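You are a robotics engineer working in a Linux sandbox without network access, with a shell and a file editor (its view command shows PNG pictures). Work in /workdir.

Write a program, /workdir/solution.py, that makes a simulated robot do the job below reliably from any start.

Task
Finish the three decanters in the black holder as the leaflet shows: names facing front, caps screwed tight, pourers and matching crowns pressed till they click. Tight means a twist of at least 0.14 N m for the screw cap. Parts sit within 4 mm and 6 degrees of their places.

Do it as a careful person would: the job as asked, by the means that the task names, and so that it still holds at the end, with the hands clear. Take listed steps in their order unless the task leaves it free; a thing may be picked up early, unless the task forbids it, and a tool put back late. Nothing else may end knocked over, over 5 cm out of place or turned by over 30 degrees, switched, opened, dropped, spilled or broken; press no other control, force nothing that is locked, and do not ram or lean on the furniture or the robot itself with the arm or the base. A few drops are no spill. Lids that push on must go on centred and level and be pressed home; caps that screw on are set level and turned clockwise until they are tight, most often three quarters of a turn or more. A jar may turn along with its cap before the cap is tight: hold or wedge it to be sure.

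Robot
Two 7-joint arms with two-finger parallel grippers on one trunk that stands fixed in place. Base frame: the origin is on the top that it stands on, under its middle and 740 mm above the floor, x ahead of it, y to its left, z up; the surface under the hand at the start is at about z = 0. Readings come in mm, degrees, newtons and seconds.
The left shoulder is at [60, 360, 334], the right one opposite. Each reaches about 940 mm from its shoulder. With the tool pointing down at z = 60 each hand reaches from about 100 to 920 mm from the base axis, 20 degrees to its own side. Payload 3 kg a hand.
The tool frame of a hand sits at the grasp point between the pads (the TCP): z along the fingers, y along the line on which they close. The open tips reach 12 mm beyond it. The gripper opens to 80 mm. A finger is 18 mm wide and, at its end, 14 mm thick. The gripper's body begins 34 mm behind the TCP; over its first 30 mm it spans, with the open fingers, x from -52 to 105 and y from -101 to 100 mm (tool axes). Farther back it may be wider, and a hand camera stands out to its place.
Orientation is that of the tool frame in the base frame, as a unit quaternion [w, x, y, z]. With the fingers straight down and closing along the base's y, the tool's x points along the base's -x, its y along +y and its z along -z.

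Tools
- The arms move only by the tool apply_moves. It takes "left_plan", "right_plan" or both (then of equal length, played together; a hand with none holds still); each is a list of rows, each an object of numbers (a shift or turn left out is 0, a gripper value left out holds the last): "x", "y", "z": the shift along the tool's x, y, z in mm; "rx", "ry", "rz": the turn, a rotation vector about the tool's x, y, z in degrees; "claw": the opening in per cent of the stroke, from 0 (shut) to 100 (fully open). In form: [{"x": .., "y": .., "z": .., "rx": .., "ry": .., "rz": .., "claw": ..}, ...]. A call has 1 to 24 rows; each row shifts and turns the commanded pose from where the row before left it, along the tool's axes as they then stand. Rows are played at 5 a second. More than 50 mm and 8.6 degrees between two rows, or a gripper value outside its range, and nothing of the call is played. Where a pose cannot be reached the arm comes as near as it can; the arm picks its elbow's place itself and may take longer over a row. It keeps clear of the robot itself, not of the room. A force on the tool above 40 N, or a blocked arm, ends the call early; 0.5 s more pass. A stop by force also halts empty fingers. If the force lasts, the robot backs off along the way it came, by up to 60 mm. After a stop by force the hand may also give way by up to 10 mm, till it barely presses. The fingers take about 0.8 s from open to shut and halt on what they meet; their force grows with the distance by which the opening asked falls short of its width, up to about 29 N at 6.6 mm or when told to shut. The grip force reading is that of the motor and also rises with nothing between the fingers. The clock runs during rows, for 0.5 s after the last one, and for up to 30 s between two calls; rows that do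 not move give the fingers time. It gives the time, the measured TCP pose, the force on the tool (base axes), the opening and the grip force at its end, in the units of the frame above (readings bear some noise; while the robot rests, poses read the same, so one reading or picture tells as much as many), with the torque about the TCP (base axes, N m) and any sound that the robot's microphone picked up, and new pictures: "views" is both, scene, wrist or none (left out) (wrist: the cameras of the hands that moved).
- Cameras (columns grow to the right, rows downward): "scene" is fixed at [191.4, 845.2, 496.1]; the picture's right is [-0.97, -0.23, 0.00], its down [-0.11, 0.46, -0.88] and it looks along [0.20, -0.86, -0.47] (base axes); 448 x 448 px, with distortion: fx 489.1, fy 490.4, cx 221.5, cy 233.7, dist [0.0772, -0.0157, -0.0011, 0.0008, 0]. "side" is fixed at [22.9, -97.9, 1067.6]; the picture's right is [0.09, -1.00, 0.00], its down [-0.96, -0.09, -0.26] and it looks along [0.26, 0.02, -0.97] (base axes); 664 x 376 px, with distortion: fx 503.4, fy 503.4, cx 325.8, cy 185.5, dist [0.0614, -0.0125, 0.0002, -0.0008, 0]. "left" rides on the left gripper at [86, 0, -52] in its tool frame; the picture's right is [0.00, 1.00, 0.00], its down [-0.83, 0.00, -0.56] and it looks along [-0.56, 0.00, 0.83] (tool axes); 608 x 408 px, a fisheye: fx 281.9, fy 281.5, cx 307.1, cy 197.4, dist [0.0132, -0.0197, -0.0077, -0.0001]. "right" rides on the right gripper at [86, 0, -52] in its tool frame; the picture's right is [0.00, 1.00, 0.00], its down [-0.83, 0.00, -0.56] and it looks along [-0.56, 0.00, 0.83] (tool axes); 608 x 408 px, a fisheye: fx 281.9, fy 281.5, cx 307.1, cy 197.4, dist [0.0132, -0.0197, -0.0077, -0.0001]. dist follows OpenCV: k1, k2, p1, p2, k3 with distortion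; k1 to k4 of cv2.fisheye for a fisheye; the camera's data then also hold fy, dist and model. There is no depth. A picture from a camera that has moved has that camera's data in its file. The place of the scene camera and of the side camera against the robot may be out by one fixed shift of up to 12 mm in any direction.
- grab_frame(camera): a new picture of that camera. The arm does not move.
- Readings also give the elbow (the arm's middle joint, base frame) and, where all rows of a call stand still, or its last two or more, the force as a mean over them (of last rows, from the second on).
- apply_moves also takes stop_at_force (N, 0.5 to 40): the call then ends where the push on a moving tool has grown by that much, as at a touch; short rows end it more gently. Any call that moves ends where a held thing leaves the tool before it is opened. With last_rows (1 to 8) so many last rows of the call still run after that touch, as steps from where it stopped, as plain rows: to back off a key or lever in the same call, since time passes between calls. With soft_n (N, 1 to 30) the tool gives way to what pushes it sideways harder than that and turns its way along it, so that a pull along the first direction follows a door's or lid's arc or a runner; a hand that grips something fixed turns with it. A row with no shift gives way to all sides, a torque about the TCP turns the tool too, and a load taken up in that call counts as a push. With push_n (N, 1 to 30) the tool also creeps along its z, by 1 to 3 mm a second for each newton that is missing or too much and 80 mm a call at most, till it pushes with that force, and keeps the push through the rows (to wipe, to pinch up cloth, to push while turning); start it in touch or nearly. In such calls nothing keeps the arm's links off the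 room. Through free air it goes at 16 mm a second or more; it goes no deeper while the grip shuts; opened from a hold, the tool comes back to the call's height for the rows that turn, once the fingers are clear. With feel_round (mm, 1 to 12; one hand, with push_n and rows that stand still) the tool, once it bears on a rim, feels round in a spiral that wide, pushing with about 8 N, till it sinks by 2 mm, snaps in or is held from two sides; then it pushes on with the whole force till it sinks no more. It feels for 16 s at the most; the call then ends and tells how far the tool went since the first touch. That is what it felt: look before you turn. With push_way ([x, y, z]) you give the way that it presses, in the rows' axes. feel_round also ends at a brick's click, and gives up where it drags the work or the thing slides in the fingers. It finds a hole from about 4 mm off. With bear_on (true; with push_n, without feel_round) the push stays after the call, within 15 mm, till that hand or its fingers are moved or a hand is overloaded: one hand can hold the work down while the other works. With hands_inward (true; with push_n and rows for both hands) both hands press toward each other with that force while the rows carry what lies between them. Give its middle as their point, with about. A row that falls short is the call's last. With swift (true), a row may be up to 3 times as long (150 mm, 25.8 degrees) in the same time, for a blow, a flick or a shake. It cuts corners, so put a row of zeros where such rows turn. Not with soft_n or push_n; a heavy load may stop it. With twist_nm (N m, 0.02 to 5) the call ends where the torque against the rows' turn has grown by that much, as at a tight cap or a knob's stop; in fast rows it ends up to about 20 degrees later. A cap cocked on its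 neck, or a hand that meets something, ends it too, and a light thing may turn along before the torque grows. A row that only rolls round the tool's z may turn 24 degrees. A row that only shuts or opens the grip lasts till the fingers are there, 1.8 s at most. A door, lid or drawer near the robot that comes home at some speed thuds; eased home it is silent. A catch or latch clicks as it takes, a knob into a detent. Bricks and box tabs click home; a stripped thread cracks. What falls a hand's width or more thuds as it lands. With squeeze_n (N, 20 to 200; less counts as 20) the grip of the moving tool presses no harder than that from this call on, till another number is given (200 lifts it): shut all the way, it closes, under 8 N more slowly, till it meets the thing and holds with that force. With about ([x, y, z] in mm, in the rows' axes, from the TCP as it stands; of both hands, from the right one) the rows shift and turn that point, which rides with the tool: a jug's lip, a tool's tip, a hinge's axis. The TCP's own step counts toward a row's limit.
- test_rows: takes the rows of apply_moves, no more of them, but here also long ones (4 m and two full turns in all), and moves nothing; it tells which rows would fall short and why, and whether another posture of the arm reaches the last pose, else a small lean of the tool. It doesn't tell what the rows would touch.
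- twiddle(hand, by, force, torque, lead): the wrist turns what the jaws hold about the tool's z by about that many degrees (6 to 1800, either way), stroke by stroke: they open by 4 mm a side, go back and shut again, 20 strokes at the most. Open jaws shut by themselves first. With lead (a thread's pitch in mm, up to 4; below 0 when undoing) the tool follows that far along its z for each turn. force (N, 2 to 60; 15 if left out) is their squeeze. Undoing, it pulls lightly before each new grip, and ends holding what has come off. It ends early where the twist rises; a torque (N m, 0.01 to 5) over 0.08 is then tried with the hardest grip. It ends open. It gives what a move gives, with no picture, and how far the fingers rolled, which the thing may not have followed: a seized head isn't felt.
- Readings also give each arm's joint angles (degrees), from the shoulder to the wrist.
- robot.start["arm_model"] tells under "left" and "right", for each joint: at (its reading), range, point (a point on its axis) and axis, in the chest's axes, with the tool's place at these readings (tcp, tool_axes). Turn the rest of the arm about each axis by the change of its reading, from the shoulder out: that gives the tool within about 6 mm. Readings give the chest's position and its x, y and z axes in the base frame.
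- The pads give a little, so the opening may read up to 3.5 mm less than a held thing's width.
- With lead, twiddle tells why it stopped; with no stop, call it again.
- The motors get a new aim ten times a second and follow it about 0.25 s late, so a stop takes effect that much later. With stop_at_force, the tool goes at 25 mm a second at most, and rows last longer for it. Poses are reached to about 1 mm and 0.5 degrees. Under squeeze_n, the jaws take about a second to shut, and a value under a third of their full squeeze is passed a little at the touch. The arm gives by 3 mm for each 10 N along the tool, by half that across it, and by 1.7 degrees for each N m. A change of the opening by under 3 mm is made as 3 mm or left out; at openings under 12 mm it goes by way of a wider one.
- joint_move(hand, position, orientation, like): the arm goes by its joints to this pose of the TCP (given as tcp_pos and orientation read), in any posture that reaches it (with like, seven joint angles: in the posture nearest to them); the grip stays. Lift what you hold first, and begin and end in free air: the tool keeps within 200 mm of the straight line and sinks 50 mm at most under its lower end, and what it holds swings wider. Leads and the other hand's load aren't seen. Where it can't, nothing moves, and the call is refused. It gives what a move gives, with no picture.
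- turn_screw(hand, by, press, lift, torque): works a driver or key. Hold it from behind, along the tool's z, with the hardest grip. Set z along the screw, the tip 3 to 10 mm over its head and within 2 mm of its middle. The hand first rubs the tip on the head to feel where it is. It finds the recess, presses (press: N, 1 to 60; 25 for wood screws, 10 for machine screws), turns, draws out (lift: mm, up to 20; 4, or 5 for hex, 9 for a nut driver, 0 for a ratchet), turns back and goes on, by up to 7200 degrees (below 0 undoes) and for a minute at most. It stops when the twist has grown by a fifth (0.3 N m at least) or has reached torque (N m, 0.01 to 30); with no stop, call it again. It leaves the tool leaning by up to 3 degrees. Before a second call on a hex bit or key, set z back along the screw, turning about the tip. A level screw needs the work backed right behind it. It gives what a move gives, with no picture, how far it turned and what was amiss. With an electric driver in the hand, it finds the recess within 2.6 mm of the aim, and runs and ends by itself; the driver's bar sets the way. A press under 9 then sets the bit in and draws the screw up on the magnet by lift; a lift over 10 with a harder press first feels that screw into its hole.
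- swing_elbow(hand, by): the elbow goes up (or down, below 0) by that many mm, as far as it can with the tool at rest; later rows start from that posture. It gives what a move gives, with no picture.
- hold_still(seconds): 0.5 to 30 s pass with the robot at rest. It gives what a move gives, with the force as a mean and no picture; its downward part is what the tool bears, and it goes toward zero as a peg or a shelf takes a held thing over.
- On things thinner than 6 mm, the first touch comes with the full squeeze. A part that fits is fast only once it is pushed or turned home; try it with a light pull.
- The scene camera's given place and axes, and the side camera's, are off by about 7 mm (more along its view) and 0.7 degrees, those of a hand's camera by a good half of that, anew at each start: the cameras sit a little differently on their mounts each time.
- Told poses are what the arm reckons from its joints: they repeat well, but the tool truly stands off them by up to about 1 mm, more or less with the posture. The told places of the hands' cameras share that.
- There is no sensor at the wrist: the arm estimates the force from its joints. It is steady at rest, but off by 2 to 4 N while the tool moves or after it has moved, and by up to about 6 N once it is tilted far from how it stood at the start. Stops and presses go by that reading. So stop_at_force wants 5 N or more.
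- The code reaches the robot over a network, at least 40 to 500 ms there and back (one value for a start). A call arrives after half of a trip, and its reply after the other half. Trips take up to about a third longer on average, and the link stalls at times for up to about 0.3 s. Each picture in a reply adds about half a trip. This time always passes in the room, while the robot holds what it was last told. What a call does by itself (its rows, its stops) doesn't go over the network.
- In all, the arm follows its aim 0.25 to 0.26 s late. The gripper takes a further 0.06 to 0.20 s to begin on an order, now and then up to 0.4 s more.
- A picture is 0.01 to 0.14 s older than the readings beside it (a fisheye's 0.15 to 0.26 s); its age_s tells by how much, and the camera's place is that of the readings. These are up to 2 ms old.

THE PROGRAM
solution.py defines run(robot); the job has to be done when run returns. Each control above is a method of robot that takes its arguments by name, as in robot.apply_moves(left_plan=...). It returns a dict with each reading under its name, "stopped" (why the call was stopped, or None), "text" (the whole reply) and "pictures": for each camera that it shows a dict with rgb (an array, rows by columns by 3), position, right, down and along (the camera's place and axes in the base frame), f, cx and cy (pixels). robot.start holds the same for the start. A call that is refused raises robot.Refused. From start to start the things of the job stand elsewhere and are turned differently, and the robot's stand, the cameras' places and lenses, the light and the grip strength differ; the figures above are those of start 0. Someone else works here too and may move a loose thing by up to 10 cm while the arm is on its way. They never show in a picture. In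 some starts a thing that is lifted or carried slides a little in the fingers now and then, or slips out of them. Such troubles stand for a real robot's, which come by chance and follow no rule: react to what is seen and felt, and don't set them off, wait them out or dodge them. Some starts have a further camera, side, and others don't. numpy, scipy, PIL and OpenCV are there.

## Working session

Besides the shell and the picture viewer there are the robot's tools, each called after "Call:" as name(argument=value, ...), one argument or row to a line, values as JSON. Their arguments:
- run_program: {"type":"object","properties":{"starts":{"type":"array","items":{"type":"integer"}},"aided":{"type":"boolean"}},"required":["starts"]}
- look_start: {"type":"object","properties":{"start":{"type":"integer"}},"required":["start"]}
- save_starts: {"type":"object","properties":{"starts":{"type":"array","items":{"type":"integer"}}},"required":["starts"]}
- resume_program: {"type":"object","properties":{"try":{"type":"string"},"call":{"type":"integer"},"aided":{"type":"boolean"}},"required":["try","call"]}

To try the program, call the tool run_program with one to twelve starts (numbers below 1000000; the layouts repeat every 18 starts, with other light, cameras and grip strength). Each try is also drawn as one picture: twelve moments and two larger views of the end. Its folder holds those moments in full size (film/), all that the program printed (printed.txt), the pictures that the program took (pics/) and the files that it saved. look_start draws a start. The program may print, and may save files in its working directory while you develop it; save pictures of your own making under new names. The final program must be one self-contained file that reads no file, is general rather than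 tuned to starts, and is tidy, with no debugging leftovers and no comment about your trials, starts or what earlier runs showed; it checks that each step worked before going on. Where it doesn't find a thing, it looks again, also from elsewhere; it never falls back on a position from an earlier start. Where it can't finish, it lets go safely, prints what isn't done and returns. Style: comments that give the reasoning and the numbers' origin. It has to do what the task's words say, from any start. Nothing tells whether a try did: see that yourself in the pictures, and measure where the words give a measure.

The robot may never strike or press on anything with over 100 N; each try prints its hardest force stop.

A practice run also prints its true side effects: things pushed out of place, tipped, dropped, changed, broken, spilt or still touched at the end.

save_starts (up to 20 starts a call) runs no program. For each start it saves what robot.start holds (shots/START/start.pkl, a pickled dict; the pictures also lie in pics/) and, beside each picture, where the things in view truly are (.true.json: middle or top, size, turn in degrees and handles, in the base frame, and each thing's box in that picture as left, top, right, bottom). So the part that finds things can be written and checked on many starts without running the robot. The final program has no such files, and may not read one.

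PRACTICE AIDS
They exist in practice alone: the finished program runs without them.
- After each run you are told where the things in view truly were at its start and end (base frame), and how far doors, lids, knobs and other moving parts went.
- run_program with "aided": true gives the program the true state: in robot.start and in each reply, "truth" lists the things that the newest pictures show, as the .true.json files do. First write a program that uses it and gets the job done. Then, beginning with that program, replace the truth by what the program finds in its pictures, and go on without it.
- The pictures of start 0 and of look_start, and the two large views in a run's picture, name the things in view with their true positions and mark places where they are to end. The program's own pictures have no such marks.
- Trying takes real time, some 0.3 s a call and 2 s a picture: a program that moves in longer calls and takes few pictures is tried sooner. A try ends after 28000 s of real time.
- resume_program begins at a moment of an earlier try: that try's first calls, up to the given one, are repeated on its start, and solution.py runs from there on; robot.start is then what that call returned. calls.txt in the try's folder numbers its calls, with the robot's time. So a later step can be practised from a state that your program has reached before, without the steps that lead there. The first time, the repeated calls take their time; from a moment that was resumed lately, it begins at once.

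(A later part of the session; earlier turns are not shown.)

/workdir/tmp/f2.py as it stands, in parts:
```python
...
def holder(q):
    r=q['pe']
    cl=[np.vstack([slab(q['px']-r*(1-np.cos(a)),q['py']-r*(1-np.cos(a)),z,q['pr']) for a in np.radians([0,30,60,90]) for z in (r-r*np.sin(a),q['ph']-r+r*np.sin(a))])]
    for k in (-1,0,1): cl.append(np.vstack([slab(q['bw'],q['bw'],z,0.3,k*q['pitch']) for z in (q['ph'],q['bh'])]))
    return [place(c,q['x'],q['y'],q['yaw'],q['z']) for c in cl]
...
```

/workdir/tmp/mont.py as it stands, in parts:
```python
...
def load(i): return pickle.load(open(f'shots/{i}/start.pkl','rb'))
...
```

```bash
cd /workdir; python3 - <<'EOF'
import pickle,numpy as np
s=pickle.load(open('shots/0/start.pkl','rb'))
m=s['arm_model']['left']
print(m)
print([k for k in s])
print({k:(v if k!='rgb' else v.shape) for k,v in s['pictures']['left'].items()})
for i in range(0,18,2):
    s=pickle.load(open(f'shots/{i}/start.pkl','rb')); print(i,s['left_tcp_pos'],s['right_tcp_pos'],s['chest position'], s['arm_model']['left']['point'][0], list(s['pictures']))
EOF
```

```text
{'at': [28.85, 31.08, 1.66, 84.23, -0.95, 64.7, 30.67], 'range': [[-164.0, 164.0], [-99.0, 99.0], [-164.0, 164.0], [6.0, 174.0], [-164.0, 164.0], [-33.0, 179.0], [-209.0, 119.0]], 'point': [[60.0, 360.0, 0.0], [60.0, 360.0, 0.0], [202.9, 281.3, 270.7], [263.6, 245.1, 228.1], [593.2, 51.1, 138.6], [593.2, 51.1, 138.6], [668.9, 6.2, 31.7]], 'axis': [[0.0, 0.0, -1.0], [0.4826, 0.8759, 0.0], [-0.4521, 0.2491, -0.8565], [0.5041, 0.8635, -0.015], [-0.7776, 0.4613, 0.4272], [0.5102, 0.86, 0.0], [-0.0002, 0.0002, 1.0]], 'slides': [False, False, False, False, False, False, False], 'tcp': [668.9, 6.2, -68.3], 'tool_axes': [[-1.0, 0.0001, -0.0002], [0.0001, 1.0, -0.0002], [0.0002, -0.0002, -1.0]]}
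['stopped', 'text', 'time', 'left_tcp_pos', 'left_orientation', 'left_contact_force', 'left_torque', 'left_gripper_width', 'left_grasp_force', 'left_joint angles', 'left_elbow', 'right_tcp_pos', 'right_orientation', 'right_contact_force', 'right_torque', 'right_gripper_width', 'right_grasp_force', 'right_joint angles', 'right_elbow', 'chest position', 'chest axes', 'pictures', 'arm_model']
{'position': array([582.5,   6.4, 317.9]), 'right': array([6.0e-04, 1.0e+00, 1.3e-03]), 'down': array([ 0.8271, -0.0012,  0.5621]), 'along': array([ 5.621e-01,  8.000e-04, -8.271e-01]), 'f': 281.9, 'cx': 307.1, 'cy': 197.4, 'fy': 281.5, 'dist': array([ 0.0132, -0.0197, -0.0077, -0.0001]), 'model': 'fisheye', 'age_s': 0.232, 'rgb': (408, 608, 3)}
0 [668.9, 6.3, 265.7] [415.9, -402.9, 354.3] [0.1, -0.0, 333.9] [60.0, 360.0, 0.0] ['scene', 'right', 'left', 'side']
2 [612.2, -0.8, 303.6] [422.2, -501.3, 355.0] [-0.1, 0.1, 333.9] [60.0, 360.0, 0.0] ['scene', 'right', 'left', 'side']
4 [605.2, 169.1, 355.4] [603.2, -274.3, 276.8] [0.0, 0.1, 334.2] [60.0, 360.0, 0.0] ['scene', 'right', 'left', 'side']
6 [647.8, -1.4, 322.4] [473.0, -428.0, 346.1] [-0.0, -0.0, 333.9] [60.0, 360.0, 0.0] ['scene', 'right', 'left', 'side']
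8 [485.4, -3.6, 297.7] [326.5, -430.9, 343.8] [0.1, 0.1, 334.1] [60.0, 360.0, 0.0] ['scene', 'right', 'left', 'side']
10 [678.6, 23.5, 312.2] [419.3, -417.2, 260.7] [-0.1, 0.1, 334.0] [60.0, 360.0, 0.0] ['scene', 'right', 'left', 'side']
12 [549.7, -106.9, 285.2] [364.4, -447.9, 312.3] [-0.0, 0.1, 334.0] [60.0, 360.0, 0.0] ['scene', 'right', 'left', 'side']
14 [546.2, 136.4, 254.3] [435.3, -301.3, 259.9] [0.1, -0.1, 334.1] [60.0, 360.0, 0.0] ['scene', 'right', 'left', 'side']
16 [523.3, -31.4, 266.8] [454.9, -493.9, 302.4] [0.0, 0.1, 333.9] [60.0, 360.0, 0.0] ['scene', 'right', 'left', 'side']
```

```bash
cd /workdir; cat > src/a_things.py <<'EOF'
"""Finish three decanters in their holder, as the leaflet shows.

The leaflet's order is kept: decanters, collars, pourers, screw caps, crowns.
Everything is found with the two hand cameras, which are first calibrated on the
holder. Each part is measured again just before it is gripped, and once more in
the fingers, together with its seat, just before it goes on. Heights, clicks, the
twist and a last look tell whether a step has worked.

Lengths are in mm, angles in degrees, forces in N. A pose is a 4 x 4 matrix in the
base frame; a thing's pose sits in the middle of its foot, with z along its axis.
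"""
import itertools
from collections import namedtuple

import cv2
import numpy as np
from scipy import ndimage
from scipy.spatial.transform import Rotation

X, Y, Z = np.eye(3)


class Setback(Exception):
    """A step has not worked; the text says why."""


# ------------------------------------------------------------------ geometry

def spin(axis, degrees):
    """Rotation matrix about a unit axis, or a stack of them for an array of angles."""
    k = np.cross(np.eye(3), axis)
    t = np.radians(degrees)[..., None, None]
    return np.eye(3) + np.sin(t) * k + (1 - np.cos(t)) * (k @ k)


def frame(at=(0, 0, 0), turn=np.eye(3)):
    pose = np.eye(4)
    pose[:3, :3], pose[:3, 3] = turn, at
    return pose


def nudge(six):
    """The pose for a shift and a rotation vector."""
    return frame(six[:3], Rotation.from_rotvec(six[3:], degrees=True).as_matrix())


def turn_vector(turn):
    return Rotation.from_matrix(turn).as_rotvec(degrees=True)


def inverse(pose):
    return frame(-pose[:3, 3] @ pose[:3, :3], pose[:3, :3].T)


def carried(pose, points):
    return points @ pose[:3, :3].T + pose[:3, 3]


def raised(pose, by):
    return frame(by * Z) @ pose


def apart(a, b):
    """Distance between two poses, seen from above."""
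    return float(np.linalg.norm(a[:2, 3] - b[:2, 3]))


def tilt(pose):
    return float(np.degrees(np.arccos(np.clip(pose[2, 2], -1, 1))))


def unit(v):
    return v / (np.linalg.norm(v, axis=-1, keepdims=True) + 1e-12)


def tool_turn(yaw, lean=0):
    """Fingers down, the camera looking towards yaw; a lean swings the fingers that way too."""
    return spin(Z, yaw) @ spin(Y, -lean) @ np.diag([-1.0, 1.0, -1.0])


def lathe(*profile, sides=40):
    """Corner points of a round solid from (radius, height) pairs."""
    a = np.arange(sides) * 2 * np.pi / sides
    return np.vstack([np.c_[r * np.cos(a), r * np.sin(a), np.full(sides, z)] for r, z in profile])


def block(corner, *profile):
    """Corner points of a solid with rounded uprights from (half x, half y, height) triples."""
    a = np.radians([0, 22.5, 45, 67.5, 90])
    layers = [np.c_[hx + corner * (np.cos(a) - 1), hy + corner * (np.sin(a) - 1), np.full(5, z)]
              for hx, hy, z in profile]
    return np.vstack([layer * [sx, sy, 1] for layer in layers for sx in (1, -1) for sy in (1, -1)])


def box(xs, ys, zs):
    return np.array(list(itertools.product(xs, ys, zs)), float)


def skin(xs, ys, zs, step):
    """Points all over the faces of a box."""
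    spans = np.array([xs, ys, zs], float)
    grid = box(*(np.linspace(a, b, int(np.ceil(abs(b - a) / step)) + 1) for a, b in spans))
    return grid[(grid[:, :, None] == spans).any((1, 2))]


# -------------------------------------------------------------------- things

# For clearances and lines of sight a convex piece is wrapped in planes with these normals.
FACETS = unit(np.vstack([lathe((1, 0), sides=16), lathe((1, 1), (1, -1), sides=8), Z, -Z]))

POCKET_PITCH = 112   # between the holder's three pockets
RACK_PITCH = 55      # between the pourers in their rack

# Each thing as convex pieces, measured from its outline in pictures taken all round it.
SHAPES = {
    'decanter': [np.vstack([block(5, (24.5, 24.5, 0), (26, 26, 2), (26, 26, 102), (25, 25, 104.5),
                                  (23, 23, 106)), lathe((13, 110))]),
                 lathe((12.5, 106), (12.5, 136))],
    'collar': [lathe((20.5, 0), (21, 0.5), (21, 11), (20, 12))],
    'pourer': [lathe((12, 12), (12, 21)), lathe((6.5, 21), (6.5, 27)), lathe((8.5, 0), (8.5, 12))],
    'cap': [lathe((16.5, 0), (16.5, 32), (15.8, 33.5), (14.5, 34.2), (7, 35))],
    'crown': [lathe((20.5, 0), (21, 0.5), (21, 42), (20.1, 44.1), (18, 45), (10, 46.5), (1, 47))],
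    'holder': [block(4, (40, 182, 0), (41.4, 183.4, 0.6), (42, 184, 2), (42, 184, 6),
                     (41.4, 183.4, 7.4), (40, 182, 8))]
              + [box((-38, 38), (y - 38, y + 38), (8, 31)) for y in (-POCKET_PITCH, 0, POCKET_PITCH)],
    'rack': [block(1, (22, 85.5, 0), (22, 85.5, 14))],
    'leaflet': [box((0, 4), (-210, 210), (0, 327)) @ spin(Y, 36).T],
}


class Thing:
    """Something in the room: its kind, colour and shape, and where it is believed to be."""

    def __init__(self, kind, colour=None, pose=np.eye(4), pieces=None):
        self.kind, self.colour, self.pose = kind, colour, pose
        self.pieces = SHAPES[kind] if pieces is None else pieces
        self.planes = np.array([(piece @ FACETS.T).max(0) for piece in self.pieces])
        corners = np.vstack(self.pieces)
        self.heart = (corners.min(0) + corners.max(0)) / 2
        self.size = np.linalg.norm(corners - self.heart, axis=1).max()

    def __str__(self):
        return f'{self.colour} {self.kind}' if self.kind in ('decanter', 'crown') else self.kind

    @property
    def middle(self):
        return carried(self.pose, self.heart)

    def distance(self, points):
        """How far the points are from the surface, at the least."""
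        heights = carried(inverse(self.pose), points) @ FACETS.T
        return np.min([(heights - planes).max(1) for planes in self.planes], axis=0)

    def crossed(self, eye, points, margin):
        """Where the lines from the eye (0) to the points (1) enter each piece; inf if they don't."""
        back = inverse(self.pose)
        eye = carried(back, eye)
        slope = (carried(back, points) - eye) @ FACETS.T + 1e-9
        hits = (self.planes + margin - eye @ FACETS.T)[:, None] / slope
        enter = np.where(slope < 0, hits, 0).max(2)
        leave = np.where(slope > 0, hits, np.inf).min(2)
        return np.where(enter < leave, enter, np.inf)


def fixture(xs, ys, zs, pose=np.eye(4)):
    return Thing('fixture', pose=pose, pieces=[box(xs, ys, zs)])


def clearance(points, radii, things, enough=40.0):
    """The smallest gap between some balls and some things, counted up to `enough`."""
    radii = np.broadcast_to(radii, len(points))
    for thing in things:
        near = np.linalg.norm(points - thing.middle, axis=1) - radii < thing.size + enough
        if near.any():
            enough = min(enough, (thing.distance(points[near]) - radii[near]).min())
    return enough


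EOF
cat > src/b_arm.py <<'EOF'
# ---------------------------------------------------------------------- arms

# The hand in tool axes. The outer sizes are the data sheet's; pictures of the hand show that
# only a narrow spine (camera in front, a small block behind) stands out from the flat body.
HAND_BOXES = [((-27, 27), (-103, 103), (-112, -34)),
              ((-53, 108), (-18, 18), (-95, -42)),
              ((-55, 55), (-90, 90), (-148, -108))]
HAND_SKIN = np.vstack([skin(*b, step=16) for b in HAND_BOXES])
TIP = 12   # the finger tips reach this far beyond the TCP


def finger_boxes(opening):
    """Slim tips and thicker roots."""
    return [((-half, half), (side * opening / 2, side * (opening / 2 + thick)), zs)
            for side in (1, -1) for half, thick, zs in ((9.5, 15, (-8, TIP)), (11, 27, (-34, -8)))]


def finger_skin(opening):
    return np.vstack([skin(*b, step=7) for b in finger_boxes(opening)])


def angle_about(axis, u, v):
    """The turn about the axis that takes u towards v."""
    return np.degrees(np.arctan2(np.cross(u, v) @ axis, (u * v).sum(-1) - (u @ axis) * (v @ axis)))


def two_turns(a, b, u, v, sign):
    """The angles about the square axes b, then a, that take u to v; sign picks one of two."""
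    along_a, along_b = v @ a, u @ b
    across = sign * np.sqrt((v * v).sum(-1) - along_a ** 2 - along_b ** 2)
    between = along_a[..., None] * a + along_b[..., None] * b + across[..., None] * np.cross(a, b)
    return angle_about(a, between, v), angle_about(b, u, between)


class Chain:
    """One arm's kinematics, from the model that the robot gives."""

    def __init__(self, start, side):
        model = start['arm_model'][side]
        chest = frame(start['chest position'], np.array(start['chest axes']).T)
        self.zero, self.range = np.array(model['at']), np.array(model['range'])
        self.points = carried(chest, np.array(model['point']))
        self.axes = unit(np.array(model['axis']) @ chest[:3, :3].T)
        self.tool = chest @ frame(model['tcp'], np.array(model['tool_axes']).T)

    def forward(self, joints):
        """The tool's pose, and a point and the direction of each joint's axis."""
        moved, points, axes = np.eye(4), [], []
        for point, axis, angle in zip(self.points, self.axes, joints - self.zero):
            points.append(carried(moved, point))
            axes.append(moved[:3, :3] @ axis)
            turn = spin(axis, angle)
            moved = moved @ frame(point - turn @ point, turn)
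        return moved @ self.tool, points, axes

    def links(self, joints):
        """Balls (middles, radii) that cover the arm from the shoulder to the wrist."""
        tool, p, a = self.forward(joints)
        forearm = a[4] * ((p[3] - p[4]) @ a[4])
        balls = [(p[0] + (p[2] - p[0]) * s, 68) for s in (0.35, 0.65, 0.95)]
        balls += [(p[4] + forearm * s, 60) for s in (0.85, 0.65)]
        balls += [(carried(tool, -back * Z), 52) for back in (165, 210, 250)]
        for side in (1, -1):
            balls += [(p[3] + side * 50 * a[3], 65), (p[4] + side * 62 * a[5], 60),
                      (p[4] + forearm * 0.2 + side * 55 * a[5], 55),
                      (p[4] + forearm * 0.45 + side * 30 * a[5], 55)]
        return np.array([b[0] for b in balls]), np.array([b[1] for b in balls], float)

    def postures(self, pose):
        """All joint settings that reach a pose, with the last joint stepped through its range.

        With the last joint given, the wrist's place fixes the elbow's bend; the two wrist
        joints and the three shoulder joints then follow, each group in two ways.
        """
        axes, (shoulder, elbow, wrist) = self.axes, self.points[[0, 3, 4]]
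        last = np.arange(self.range[6, 0] + 4, self.range[6, 1] - 4, 2.0) - self.zero[6]
        moved = pose @ inverse(self.tool)
        turn = moved[:3, :3] @ spin(axes[6], -last)
        reach = carried(moved, self.points[6]) + turn @ (wrist - self.points[6]) - shoulder
        upper, lower = shoulder - elbow, wrist - elbow
        found = []
        with np.errstate(invalid='ignore'):
            bend = np.arccos((upper @ upper + lower @ lower - (reach ** 2).sum(1))
                             / (2 * np.linalg.norm(upper) * np.linalg.norm(lower)))
            d4 = angle_about(axes[3], lower, upper) % 360 - np.degrees(bend)
            unbend = spin(axes[3], -d4)
            for wrist_way in (1, -1):
                d5, d6 = two_turns(axes[4], axes[5], -np.einsum('nij,ni->nj', turn, reach),
                                   unbend @ upper - lower, wrist_way)
                rest = turn @ spin(axes[5], -d6) @ spin(axes[4], -d5) @ unbend
                for shoulder_way in (1, -1):
                    d1, d2 = two_turns(axes[0], axes[1], np.broadcast_to(axes[2], reach.shape),
                                       rest @ axes[2], shoulder_way)
                    d3 = angle_about(axes[2], axes[3],
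                                     spin(axes[1], -d2) @ spin(axes[0], -d1) @ rest @ axes[3])
                    found.append(np.c_[d1, d2, d3, d4, d5, d6, last])
        centre = self.range.mean(1)
        found = (np.vstack(found) + self.zero - centre + 180) % 360 - 180 + centre
        return found[self.play(found).min(1) > 3]

    def play(self, joints):
        """How far each joint is from the nearer end of its range."""
        return np.minimum(joints - self.range[:, 0], self.range[:, 1] - joints)

    def strain(self, joints):
        """Low for an upright elbow, an untwisted wrist and joints well inside their ranges.

        From such a posture straight moves leave the elbow where it is; near a joint's end, or
        at full stretch, the robot swings the elbow sideways to get on.
        """
        joints = np.atleast_2d(joints)
        cramped = (np.clip(1 - self.play(joints) / 22, 0, 1) ** 2).sum(1)
        stretched = np.clip(1 - joints[:, 3] / 70, 0, 1) ** 2
        return 6 * cramped + 20 * stretched + (joints[:, 2] / 70) ** 2 + (joints[:, 4] / 50) ** 2

    def easiest(self, pose, near=None):
        """The least strained posture for a pose, close to another if one is given; or None."""
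        found = self.postures(pose)
        if not len(found):
            return None
        cost = self.strain(found)
        if near is not None:
            cost = cost + (((found - near) / 40) ** 2).sum(1)
        return found[np.argmin(cost)]


class Arm:
    """One arm: its latest readings and the ways it moves."""

    def __init__(self, robot, side):
        self.robot, self.side = robot, side
        self.chain = Chain(robot.start, side)
        self.outward = np.sign(self.chain.points[0, 1])
        self.mount = np.eye(4)   # the camera's true pose within its told one
        self.heard = ''
        self.note(robot.start)
        self.aim = self.pose     # the commanded pose, on which rows build

    def note(self, reply):
        w, x, y, z = reply[f'{self.side}_orientation']
        self.pose = frame(reply[f'{self.side}_tcp_pos'], Rotation.from_quat([x, y, z, w]).as_matrix())
        self.joints = np.array(reply[f'{self.side}_joint angles'], float)
        self.force = np.array(reply[f'{self.side}_contact_force'], float)
        self.width = reply[f'{self.side}_gripper_width']
        self.stopped = reply.get('stopped')
        self.heard += f' {reply.get("heard") or ""}'

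    def call(self, control, **arguments):
        try:
            reply = getattr(self.robot, control)(**arguments)
        except self.robot.Refused as refusal:
            raise Setback(f'{control} was refused: {refusal}') from None
        self.note(reply)
        trace_call(self, control, arguments, reply)  #DBG
        return reply

    def play(self, rows, **options):
        return self.call('apply_moves', **{f'{self.side}_plan': rows}, **options)

    def rows_to(self, goal, step):
        """Equal rows along the straight line from the commanded pose (8.6 degrees is the limit)."""
        shift = goal[:3, 3] - self.aim[:3, 3]
        turn = turn_vector(self.aim[:3, :3].T @ goal[:3, :3])
        count = int(np.ceil(max(np.linalg.norm(shift) / step, np.linalg.norm(turn) / 8, 1)))
        axes, rows = self.aim[:3, :3], []
        for _ in range(count):
            row = np.r_[shift @ axes, turn] / count
            rows.append(dict(zip(('x', 'y', 'z', 'rx', 'ry', 'rz'), row.tolist())))
            axes = axes @ Rotation.from_rotvec(row[3:], degrees=True).as_matrix()
        return rows

    def glide(self, goal, step=40, **options):
        """Move straight to a pose. False if a touch or anything else ended the move early."""
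        rows = self.rows_to(goal, step)
        for first in range(0, len(rows), 24):
            reply = self.play(rows[first:first + 24], **options)
            if self.stopped or any('out of reach' in key for key in reply):
                self.aim = self.pose
                return False
        self.aim = goal
        return True

    def swing(self, joints):
        """Go by the joints to a posture."""
        goal = self.chain.forward(joints)[0]
        x, y, z, w = Rotation.from_matrix(goal[:3, :3]).as_quat().tolist()
        self.call('joint_move', hand=self.side, position=goal[:3, 3].tolist(),
                  orientation=[w, x, y, z], like=joints.tolist())
        self.aim = self.pose if self.stopped else goal
        return not self.stopped

    def jaws(self, opening):
        self.play([{'claw': opening / 0.8}])   # the stroke is 80 mm

    def look(self):
        """A picture from the hand's camera, after a rest longer than the picture's age."""
        self.call('hold_still', seconds=0.5)
        reply = self.robot.grab_frame(camera=self.side)
        trace_view(self, reply)  #DBG
        return View(reply['pictures'][self.side], self)

    def as_obstacle(self):
        """The arm where it stands, with its column, foot and shoulder."""
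        shoulder = self.chain.points[0]
        ball = FACETS * 1.02
        pieces = [middle + radius * ball for middle, radius in zip(*self.chain.links(self.joints))]
        pieces += [carried(self.pose, box(*b)) for b in HAND_BOXES + finger_boxes(self.width)]
        across = self.chain.forward(self.joints)[2][1]
        pieces += [shoulder + side * 55 * across + 72 * ball for side in (1, -1)]
        return Thing('arm', pieces=pieces)


EOF
cat > src/z_debug.py <<'EOF'
import pickle, time as _time
_T = dict(n=0, t0=_time.time())
def trace_call(arm, control, arguments, reply):
    plan = arguments.get(arm.side + '_plan')
    d = ''
    if plan: d = f'{len(plan)}x' + str({k: round(v, 1) for k, v in plan[0].items() if abs(v) > .05 or k == 'claw'}).replace("'", '').replace(' ', '')
    opt = {k: v for k, v in arguments.items() if not k.endswith('_plan') and k not in ('hand', 'position', 'orientation', 'like', 'seconds')}
    ex = {k[:34]: str(v)[:120] for k, v in reply.items() if not k.startswith(('left_', 'right_', 'chest', 'stop')) and 'joints allow' not in k and k not in ('text', 'pictures', 'truth', 'time')}
    if control != 'hold_still':
        print(f'   . {reply["time"]:.0f} {arm.side[0]} {control[:5]} {d} {opt or ""} at {arm.pose[:3, 3].round(1).tolist()} j {arm.joints.round().astype(int).tolist()} F {arm.force.tolist()} w {arm.width}', (reply.get('stopped') or '')[:110], ex or '')
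def trace_view(arm, reply):
    _T['n'] += 1; _T['truth'] = reply.get('truth')
    pickle.dump(dict(pic=reply['pictures'][arm.side], side=arm.side, pose=arm.pose, width=arm.width, joints=arm.joints, mount=arm.mount, truth=reply.get('truth')), open(f'v{_T["n"]:03d}.pkl', 'wb'))
    print(f'   . view {_T["n"]} real {_time.time() - _T["t0"]:.0f} s')
EOF
cat > dev/e11.py <<'EOF'
class View:
    def __init__(s, *a): pass
def run(robot):
    pickle.dump(robot.start, open('start.pkl', 'wb'))
    arms = [Arm(robot, 'left'), Arm(robot, 'right')]
    def to(a, x, y, z, yaw, lean):
        a.swing(a.chain.easiest(frame((x, y, z), tool_turn(yaw, lean))))
    for a in arms: a.glide(raised(a.aim, 420 - a.aim[2, 3]))
    to(arms[1], 420, -380, 600, 0, 0)
    for a in arms:
        s = a.outward
        for p in [(400, 330 * s, 400, 0, -25), (330, 170 * s, 420, 0, -30), (330, 0, 400, 0, 0)]:
            to(a, *p); a.look()
        for yaw in (90, 0, -90, -180):
            to(a, 310, 0, 230, yaw - (0 if s > 0 else 60), 0); a.look()
        to(a, 330, 0, 400, 0, 0)
        to(a, 420, 380 * s, 600, 0, 0)
EOF
cat src/a_things.py src/b_arm.py src/z_debug.py dev/e11.py > solution.py
python3 - <<'EOF'
import pickle,time
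exec(open('/workdir/solution.py').read())
st=pickle.load(open('/workdir/shots/0/start.pkl','rb'))
for side,s in (('left',1),('right',-1)):
    c=Chain(st,side)
    for p in [(400, 330 * s, 400, 0, -25), (330, 170 * s, 420, 0, -30), (330, 0, 400, 0, 0)]+[(310,0,230,y-(0 if s>0 else 60),0) for y in (90,0,-90,-180)]+[(420,380*s,600,0,0)]:
        t=time.time(); T=frame(p[:3],tool_turn(*p[3:])); q=c.easiest(T); dt=time.time()-t
        print(side,p,None if q is None else (q.round().tolist(),c.strain(q).round(2),np.abs(c.forward(q)[0]-T).max().round(2)),round(dt*1000,1))
print(len(HAND_SKIN),len(finger_skin(50)))
EOF
```

```text
left (400, 330, 400, 0, -25) ([8.0, -22.0, -4.0, 129.0, 1.0, 98.0, 5.0], array([0.]), np.float64(0.0)) 2.9
left (330, 170, 420, 0, -30) ([36.0, -24.0, -8.0, 129.0, 11.0, 102.0, 29.0], array([0.06]), np.float64(0.01)) 2.3
left (330, 0, 400, 0, 0) ([53.0, -19.0, 0.0, 129.0, 0.0, 70.0, 53.0], array([0.]), np.float64(0.0)) 2.5
left (310, 0, 230, 90, 0) ([126.0, -28.0, -71.0, 145.0, -35.0, 51.0, -189.0], array([1.56]), np.float64(0.03)) 2.6
left (310, 0, 230, 0, 0) ([54.0, -10.0, 1.0, 147.0, 0.0, 43.0, 55.0], array([0.]), np.float64(0.0)) 2.3
left (310, 0, 230, -90, 0) ([54.0, -10.0, 1.0, 147.0, 0.0, 43.0, -35.0], array([0.]), np.float64(0.0)) 2.4
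left (310, 0, 230, -180, 0) ([54.0, -10.0, 1.0, 147.0, 0.0, 43.0, -125.0], array([0.]), np.float64(0.0)) 2.5
left (420, 380, 600, 0, 0) ([-3.0, -30.0, -0.0, 108.0, -0.0, 102.0, -3.0], array([0.]), np.float64(0.01)) 2.2
right (400, -330, 400, 0, -25) ([8.0, -22.0, -4.0, 129.0, 1.0, 98.0, 5.0], array([0.]), np.float64(0.0)) 2.1
right (330, -170, 420, 0, -30) ([36.0, -24.0, -8.0, 129.0, 11.0, 102.0, 29.0], array([0.06]), np.float64(0.01)) 2.3
right (330, 0, 400, 0, 0) ([53.0, -19.0, 0.0, 129.0, 0.0, 70.0, 53.0], array([0.]), np.float64(0.0)) 2.6
right (310, 0, 230, 30, 0) ([54.0, -10.0, 1.0, 147.0, 0.0, 43.0, 25.0], array([0.]), np.float64(0.0)) 2.4
right (310, 0, 230, -60, 0) ([-3.0, -18.0, 58.0, 146.0, 22.0, 46.0, 99.0], array([0.94]), np.float64(0.07)) 2.6
right (310, 0, 230, -150, 0) ([54.0, -10.0, 1.0, 147.0, 0.0, 43.0, -155.0], array([0.]), np.float64(0.0)) 2.5
right (310, 0, 230, -240, 0) ([54.0, -10.0, 1.0, 147.0, 0.0, 43.0, -65.0], array([0.]), np.float64(0.0)) 2.4
right (420, -380, 600, 0, 0) ([-3.0, -30.0, -0.0, 108.0, -0.0, 102.0, -3.0], array([0.]), np.float64(0.0)) 2.2
740 308
```

```bash
cd /workdir; sed -i 's/for yaw in (90, 0, -90, -180):/for yaw in (30, -60, -150, -240):/; s/yaw - (0 if s > 0 else 60)/yaw * s/' dev/e11.py; cat src/a_things.py src/b_arm.py src/z_debug.py dev/e11.py > solution.py
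```

```text
(no output)
```

Call:
run_program(
  starts=[0,1,2,3,5,6,7,8,9],
  aided=true,
)

```text
start 0: the program ran to its end; ended at 75 s after 49 calls; force stops 0; side effects: none; picture: runs/014_start0/film.png
truly, at the start (base frame, mm): red decanter middle [372.0, 328.0, 68.0], turned -131.0 degrees; neck collar middle [374.0, 415.0, 6.0], turned 127.0 degrees; blue decanter middle [176.0, 243.0, 68.0], turned -12.0 degrees; neck collar middle [391.0, 21.0, 6.0], turned 74.0 degrees; green decanter middle [405.0, 116.0, 68.0], turned -102.0 degrees; neck collar middle [360.0, -102.0, 6.0], turned -38.0 degrees; pourer middle [245.0, -315.0, 15.0], turned -90.0 degrees; screw cap middle [369.0, -262.0, 18.0], turned -91.0 degrees; red crown middle [522.0, -319.0, 24.0], turned 18.0 degrees; pourer middle [245.0, -370.0, 15.0], turned -90.0 degrees; screw cap middle [353.0, -362.0, 18.0], turned -117.0 degrees; blue crown middle [430.0, -475.0, 24.0], turned -102.0 degrees; pourer middle [245.0, -425.0, 15.0], turned -90.0 degrees; screw cap middle [364.0, -455.0, 18.0], turned 25.0 degrees; green crown middle [470.0, -256.0, 24.0], turned -91.0 degrees; decanter leaflet middle [550.0, 49.0, 133.0], turned -89.0 degrees
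truly, at the end (base frame, mm): red decanter middle [372.0, 328.0, 68.0], turned -131.0 degrees; neck collar middle [374.0, 415.0, 6.0], turned 127.0 degrees; blue decanter middle [176.0, 243.0, 68.0], turned -12.0 degrees; neck collar middle [391.0, 21.0, 6.0], turned 74.0 degrees; green decanter middle [405.0, 116.0, 68.0], turned -102.0 degrees; neck collar middle [360.0, -102.0, 6.0], turned -38.0 degrees; pourer middle [245.0, -315.0, 15.0], turned -90.0 degrees; screw cap middle [369.0, -262.0, 18.0], turned -91.0 degrees; red crown middle [522.0, -319.0, 24.0], turned 18.0 degrees; pourer middle [245.0, -370.0, 15.0], turned -90.0 degrees; screw cap middle [353.0, -362.0, 18.0], turned -117.0 degrees; blue crown middle [430.0, -475.0, 24.0], turned -102.0 degrees; pourer middle [245.0, -425.0, 15.0], turned -90.0 degrees; screw cap middle [364.0, -455.0, 18.0], turned 25.0 degrees; green crown middle [470.0, -256.0, 24.0], turned -91.0 degrees
   . 2 l apply 4x{z:-38.6}  at [668.7, 6.4, 419.4] j [29, 30, 2, 64, -1, 86, 31] F [1.3, 0.4, 0.8] w 79.9  
   . 2 r apply 2x{z:-32.8}  at [415.6, -402.9, 420.1] j [-6, -37, 0, 140, 0, 76, -7] F [-0.5, -1.1, -0.5] w 79.9  
   . 4 r joint   at [420.0, -379.7, 599.6] j [-3, -30, 0, 109, 0, 102, -3] F [-0.5, 0.4, 0.2] w 79.9  
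   . 7 l joint   at [399.9, 330.2, 399.9] j [9, -22, -4, 129, 1, 98, 5] F [1.2, 2.2, 1.6] w 79.9  
   . view 1 real 7 s
   . 10 l joint   at [330.2, 169.6, 419.7] j [35, -24, -8, 128, 11, 102, 29] F [1.1, 1.7, 1.4] w 79.9  
   . view 2 real 10 s
   . 13 l joint   at [329.7, 0.1, 399.6] j [50, -19, 2, 129, 1, 70, 52] F [0.3, 0.5, 0.6] w 79.9  
   . view 3 real 12 s
   . 16 l joint   at [310.2, -0.2, 229.7] j [51, -10, 4, 146, 1, 43, 85] F [0.9, 0.1, 2.3] w 79.9  
   . view 4 real 15 s
   . 21 l joint   at [310.0, -0.4, 229.6] j [52, -10, 3, 146, 1, 43, -6] F [-0.1, 0.7, 0.2] w 79.9  
   . view 5 real 19 s
   . 25 l joint   at [309.8, 0.0, 229.8] j [54, -10, 1, 146, 0, 44, -95] F [-0.2, -0.1, -0.5] w 79.9  
   . view 6 real 22 s
   . 30 l joint   at [309.7, -0.2, 229.6] j [57, -10, -2, 147, 0, 43, -184] F [-0.8, 0.2, -0.2] w 79.9  
   . view 7 real 26 s
   . 38 l joint   at [330.0, 0.0, 399.6] j [50, -19, 3, 129, 1, 70, 52] F [1.0, -0.2, -0.4] w 79.9  
   . 40 l joint   at [419.9, 380.5, 600.4] j [-2, -30, 0, 108, 0, 102, -3] F [0.0, -0.7, 0.7] w 79.9  
   . 42 r joint   at [400.0, -329.9, 399.4] j [8, -22, -3, 129, 1, 98, 4] F [-0.9, -0.5, 0.5] w 79.9  
   . view 8 real 33 s
   . 45 r joint   at [329.6, -170.1, 419.8] j [36, -24, -8, 129, 11, 102, 29] F [-0.3, 0.0, 0.7] w 79.9  
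   . view 9 real 35 s
   . 48 r joint   at [329.9, -0.3, 399.6] j [50, -19, 2, 129, 1, 70, 53] F [-0.9, -0.2, -0.4] w 79.9  
   . view 10 real 37 s
   . 51 r joint   at [310.1, 0.2, 230.1] j [51, -10, 4, 146, 1, 44, 85] F [-0.1, -0.9, 0.6] w 79.9  
   . view 11 real 40 s
   . 55 r joint   at [310.1, -0.3, 229.9] j [53, -10, 2, 146, 0, 44, -5] F [0.9, -0.1, -0.1] w 79.9  
   . view 12 real 43 s
   . 60 r joint   at [309.5, -0.1, 229.6] j [56, -10, 0, 147, 0, 43, -95] F [-0.3, 0.3, 0.3] w 79.9  
   . view 13 real 47 s
   . 64 r joint   at [310.0, 0.1, 229.9] j [57, -10, -2, 146, 0, 43, -184] F [-0.6, -0.2, 0.6] w 79.9  
   . view 14 real 50 s
   . 72 r joint   at [330.0, -0.6, 399.9] j [49, -20, 4, 129, 1, 70, 52] F [-0.5, -0.7, 0.3] w 79.9  
   . 74 r joint   at [420.2, -380.1, 600.2] j [-2, -30, -1, 108, 0, 102, -3] F [-1.4, 0.2, 0.7] w 79.9

start 1: the program ran to its end; ended at 74 s after 49 calls; force stops 0; side effects: none; picture: runs/014_start1/film.png
truly, at the start (base frame, mm): red decanter middle [314.0, 480.0, 68.0], turned -46.0 degrees; neck collar middle [369.0, 153.0, 6.0], turned -86.0 degrees; blue decanter middle [215.0, 341.0, 68.0], turned -175.0 degrees; neck collar middle [429.0, 35.0, 6.0], turned -141.0 degrees; green decanter middle [378.0, 324.0, 68.0], turned -103.0 degrees; neck collar middle [444.0, -46.0, 6.0], turned 48.0 degrees; pourer middle [245.0, -215.0, 15.0], turned -90.0 degrees; screw cap middle [321.0, -206.0, 18.0], turned 23.0 degrees; red crown middle [415.0, -243.0, 24.0], turned -78.0 degrees; pourer middle [245.0, -270.0, 15.0], turned -90.0 degrees; screw cap middle [321.0, -280.0, 18.0], turned -68.0 degrees; blue crown middle [451.0, -349.0, 24.0], turned -93.0 degrees; pourer middle [245.0, -325.0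, 15.0], turned -90.0 degrees; screw cap middle [332.0, -407.0, 18.0], turned -116.0 degrees; green crown middle [410.0, -156.0, 24.0], turned -105.0 degrees; decanter leaflet middle [610.0, 46.0, 133.0], turned -88.0 degrees
truly, at the end (base frame, mm): red decanter middle [314.0, 480.0, 68.0], turned -46.0 degrees; neck collar middle [369.0, 153.0, 6.0], turned -86.0 degrees; blue decanter middle [215.0, 341.0, 68.0], turned -175.0 degrees; neck collar middle [429.0, 35.0, 6.0], turned -141.0 degrees; green decanter middle [378.0, 324.0, 68.0], turned -103.0 degrees; neck collar middle [444.0, -46.0, 6.0], turned 48.0 degrees; pourer middle [245.0, -215.0, 15.0], turned -90.0 degrees; screw cap middle [321.0, -206.0, 18.0], turned 23.0 degrees; red crown middle [415.0, -243.0, 24.0], turned -78.0 degrees; pourer middle [245.0, -270.0, 15.0], turned -90.0 degrees; screw cap middle [321.0, -280.0, 18.0], turned -68.0 degrees; blue crown middle [451.0, -349.0, 24.0], turned -93.0 degrees; pourer middle [245.0, -325.0, 15.0], turned -90.0 degrees; screw cap middle [332.0, -407.0, 18.0], turned -116.0 degrees; green crown middle [410.0, -156.0, 24.0], turned -105.0 degrees
w 80.0  {'head pan, tilt': '[5.9, 63.3]'}
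   . view 2 real 9 s
   . 14 l joint   at [329.8, 0.5, 399.6] j [54, -19, -1, 129, 0, 70, 53] F [1.8, 0.8, -0.4] w 80.0  {'head pan, tilt': '[5.9, 63.3]'}
   . view 3 real 12 s
   . 17 l joint   at [310.7, -0.4, 229.7] j [50, -10, 5, 147, 2, 43, 84] F [2.4, 0.5, -1.0] w 80.0  {'head pan, tilt': '[5.9, 63.3]'}
   . view 4 real 14 s
   . 21 l joint   at [310.5, -0.1, 229.6] j [56, -10, -1, 146, 0, 44, -5] F [0.7, -1.3, -0.6] w 80.0  {'head pan, tilt': '[5.9, 63.3]'}
   . view 5 real 17 s
   . 26 l joint   at [310.0, -0.1, 229.4] j [54, -10, 2, 146, 0, 44, -95] F [0.7, -0.4, -1.1] w 80.0  {'head pan, tilt': '[5.9, 63.3]'}
   . view 6 real 21 s
   . 30 l joint   at [309.7, 0.2, 229.9] j [56, -10, -1, 147, 0, 43, -185] F [-0.3, 0.6, -0.5] w 80.0  {'head pan, tilt': '[5.9, 63.3]'}
   . view 7 real 25 s
   . 38 l joint   at [329.9, 0.0, 400.4] j [52, -20, 0, 129, 0, 70, 53] F [0.6, 0.8, -0.1] w 80.0  {'head pan, tilt': '[5.9, 63.3]'}
   . 40 l joint   at [419.4, 380.1, 600.1] j [-2, -30, -1, 108, 0, 102, -3] F [1.9, 0.4, -0.6] w 80.0  {'head pan, tilt': '[5.9, 63.3]'}
   . 42 r joint   at [399.6, -329.9, 400.1] j [7, -22, -3, 129, 1, 98, 5] F [1.3, 0.5, 0.5] w 80.0  {'head pan, tilt': '[5.9, 63.3]'}
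   . view 8 real 32 s
   . 45 r joint   at [329.5, -169.9, 420.1] j [36, -24, -8, 129, 11, 101, 29] F [1.1, -0.5, 0.7] w 80.0  {'head pan, tilt': '[5.9, 63.3]'}
   . view 9 real 35 s
   . 48 r joint   at [330.1, 0.1, 399.7] j [54, -19, -1, 129, 0, 70, 54] F [1.3, -0.6, 0.0] w 80.0  {'head pan, tilt': '[5.9, 63.3]'}
   . view 10 real 38 s
   . 51 r joint   at [310.0, -0.2, 230.1] j [50, -10, 5, 146, 1, 44, 84] F [1.5, 0.3, 0.2] w 80.0  {'head pan, tilt': '[5.9, 63.3]'}
   . view 11 real 40 s
   . 55 r joint   at [309.9, -0.0, 230.1] j [56, -10, -1, 146, 0, 44, -5] F [2.1, -0.2, 0.1] w 80.0  {'head pan, tilt': '[5.9, 63.3]'}
   . view 12 real 44 s
   . 60 r joint   at [309.9, -0.0, 229.7] j [53, -10, 2, 147, 1, 43, -95] F [1.3, -1.0, -0.9] w 80.0  {'head pan, tilt': '[5.9, 63.3]'}
   . view 13 real 47 s
   . 64 r joint   at [310.2, 0.2, 230.0] j [56, -10, -1, 147, 0, 43, -185] F [0.4, -0.9, -0.1] w 80.0  {'head pan, tilt': '[5.9, 63.3]'}
   . view 14 real 50 s
   . 72 r joint   at [330.4, 0.3, 399.9] j [54, -19, -1, 129, 0, 70, 53] F [0.7, -0.9, -0.7] w 80.0  {'head pan, tilt': '[5.9, 63.3]'}
   . 74 r joint   at [420.0, -380.2, 600.6] j [-3, -30, 0, 108, 0, 102, -3] F [0.2, -0.8, -1.3] w 80.0  {'head pan, tilt': '[5.9, 63.3]'}

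start 2: the program ran to its end; ended at 74 s after 49 calls; force stops 0; side effects: none; picture: runs/014_start2/film.png
truly, at the start (base frame, mm): red decanter middle [308.0, 299.0, 68.0], turned -79.0 degrees; neck collar middle [468.0, 2.0, 6.0], turned -93.0 degrees; blue decanter middle [226.0, 191.0, 68.0], turned -46.0 degrees; neck collar middle [388.0, -38.0, 6.0], turned 61.0 degrees; green decanter middle [451.0, 232.0, 68.0], turned -112.0 degrees; neck collar middle [394.0, 135.0, 6.0], turned 27.0 degrees; pourer middle [245.0, -315.0, 15.0], turned -90.0 degrees; screw cap middle [344.0, -297.0, 18.0], turned -75.0 degrees; red crown middle [403.0, -344.0, 24.0], turned -96.0 degrees; pourer middle [245.0, -370.0, 15.0], turned -90.0 degrees; screw cap middle [408.0, -241.0, 18.0], turned -90.0 degrees; blue crown middle [486.0, -385.0, 24.0], turned -132.0 degrees; pourer middle [245.0, -425.0, 15.0], turned -90.0 degrees; screw cap middle [383.0, -425.0, 18.0], turned -130.0 degrees; green crown middle [474.0, -195.0, 24.0], turned -68.0 degrees; decanter leaflet middle [617.0, -75.0, 133.0], turned -90.0 degrees
truly, at the end (base frame, mm): red decanter middle [308.0, 299.0, 68.0], turned -79.0 degrees; neck collar middle [468.0, 2.0, 6.0], turned -93.0 degrees; blue decanter middle [226.0, 191.0, 68.0], turned -46.0 degrees; neck collar middle [388.0, -38.0, 6.0], turned 61.0 degrees; green decanter middle [451.0, 232.0, 68.0], turned -112.0 degrees; neck collar middle [394.0, 135.0, 6.0], turned 27.0 degrees; pourer middle [245.0, -315.0, 15.0], turned -90.0 degrees; screw cap middle [344.0, -297.0, 18.0], turned -75.0 degrees; red crown middle [403.0, -344.0, 24.0], turned -96.0 degrees; pourer middle [245.0, -370.0,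 15.0], turned -90.0 degrees; screw cap middle [408.0, -241.0, 18.0], turned -90.0 degrees; blue crown middle [486.0, -385.0, 24.0], turned -132.0 degrees; pourer middle [245.0, -425.0, 15.0], turned -90.0 degrees; screw cap middle [383.0, -425.0, 18.0], turned -130.0 degrees; green crown middle [474.0, -195.0, 24.0], turned -68.0 degrees
 apply 3x{z:-38.8}  at [611.9, -0.4, 419.5] j [29, 19, 6, 81, -2, 81, 34] F [-0.1, -0.3, -0.3] w 80.0  
   . 2 r apply 2x{x:0.1,z:-32.5}  at [421.5, -500.7, 420.6] j [-21, -31, 0, 136, 0, 75, -21] F [-1.0, -2.4, -1.4] w 80.0  
   . 4 r joint   at [420.0, -379.9, 600.1] j [-3, -30, 0, 108, 0, 102, -3] F [-0.6, -2.2, 0.1] w 80.0  
   . 7 l joint   at [400.0, 329.6, 400.4] j [9, -22, -4, 129, 0, 98, 6] F [1.7, -0.5, -1.0] w 80.0  
   . view 1 real 6 s
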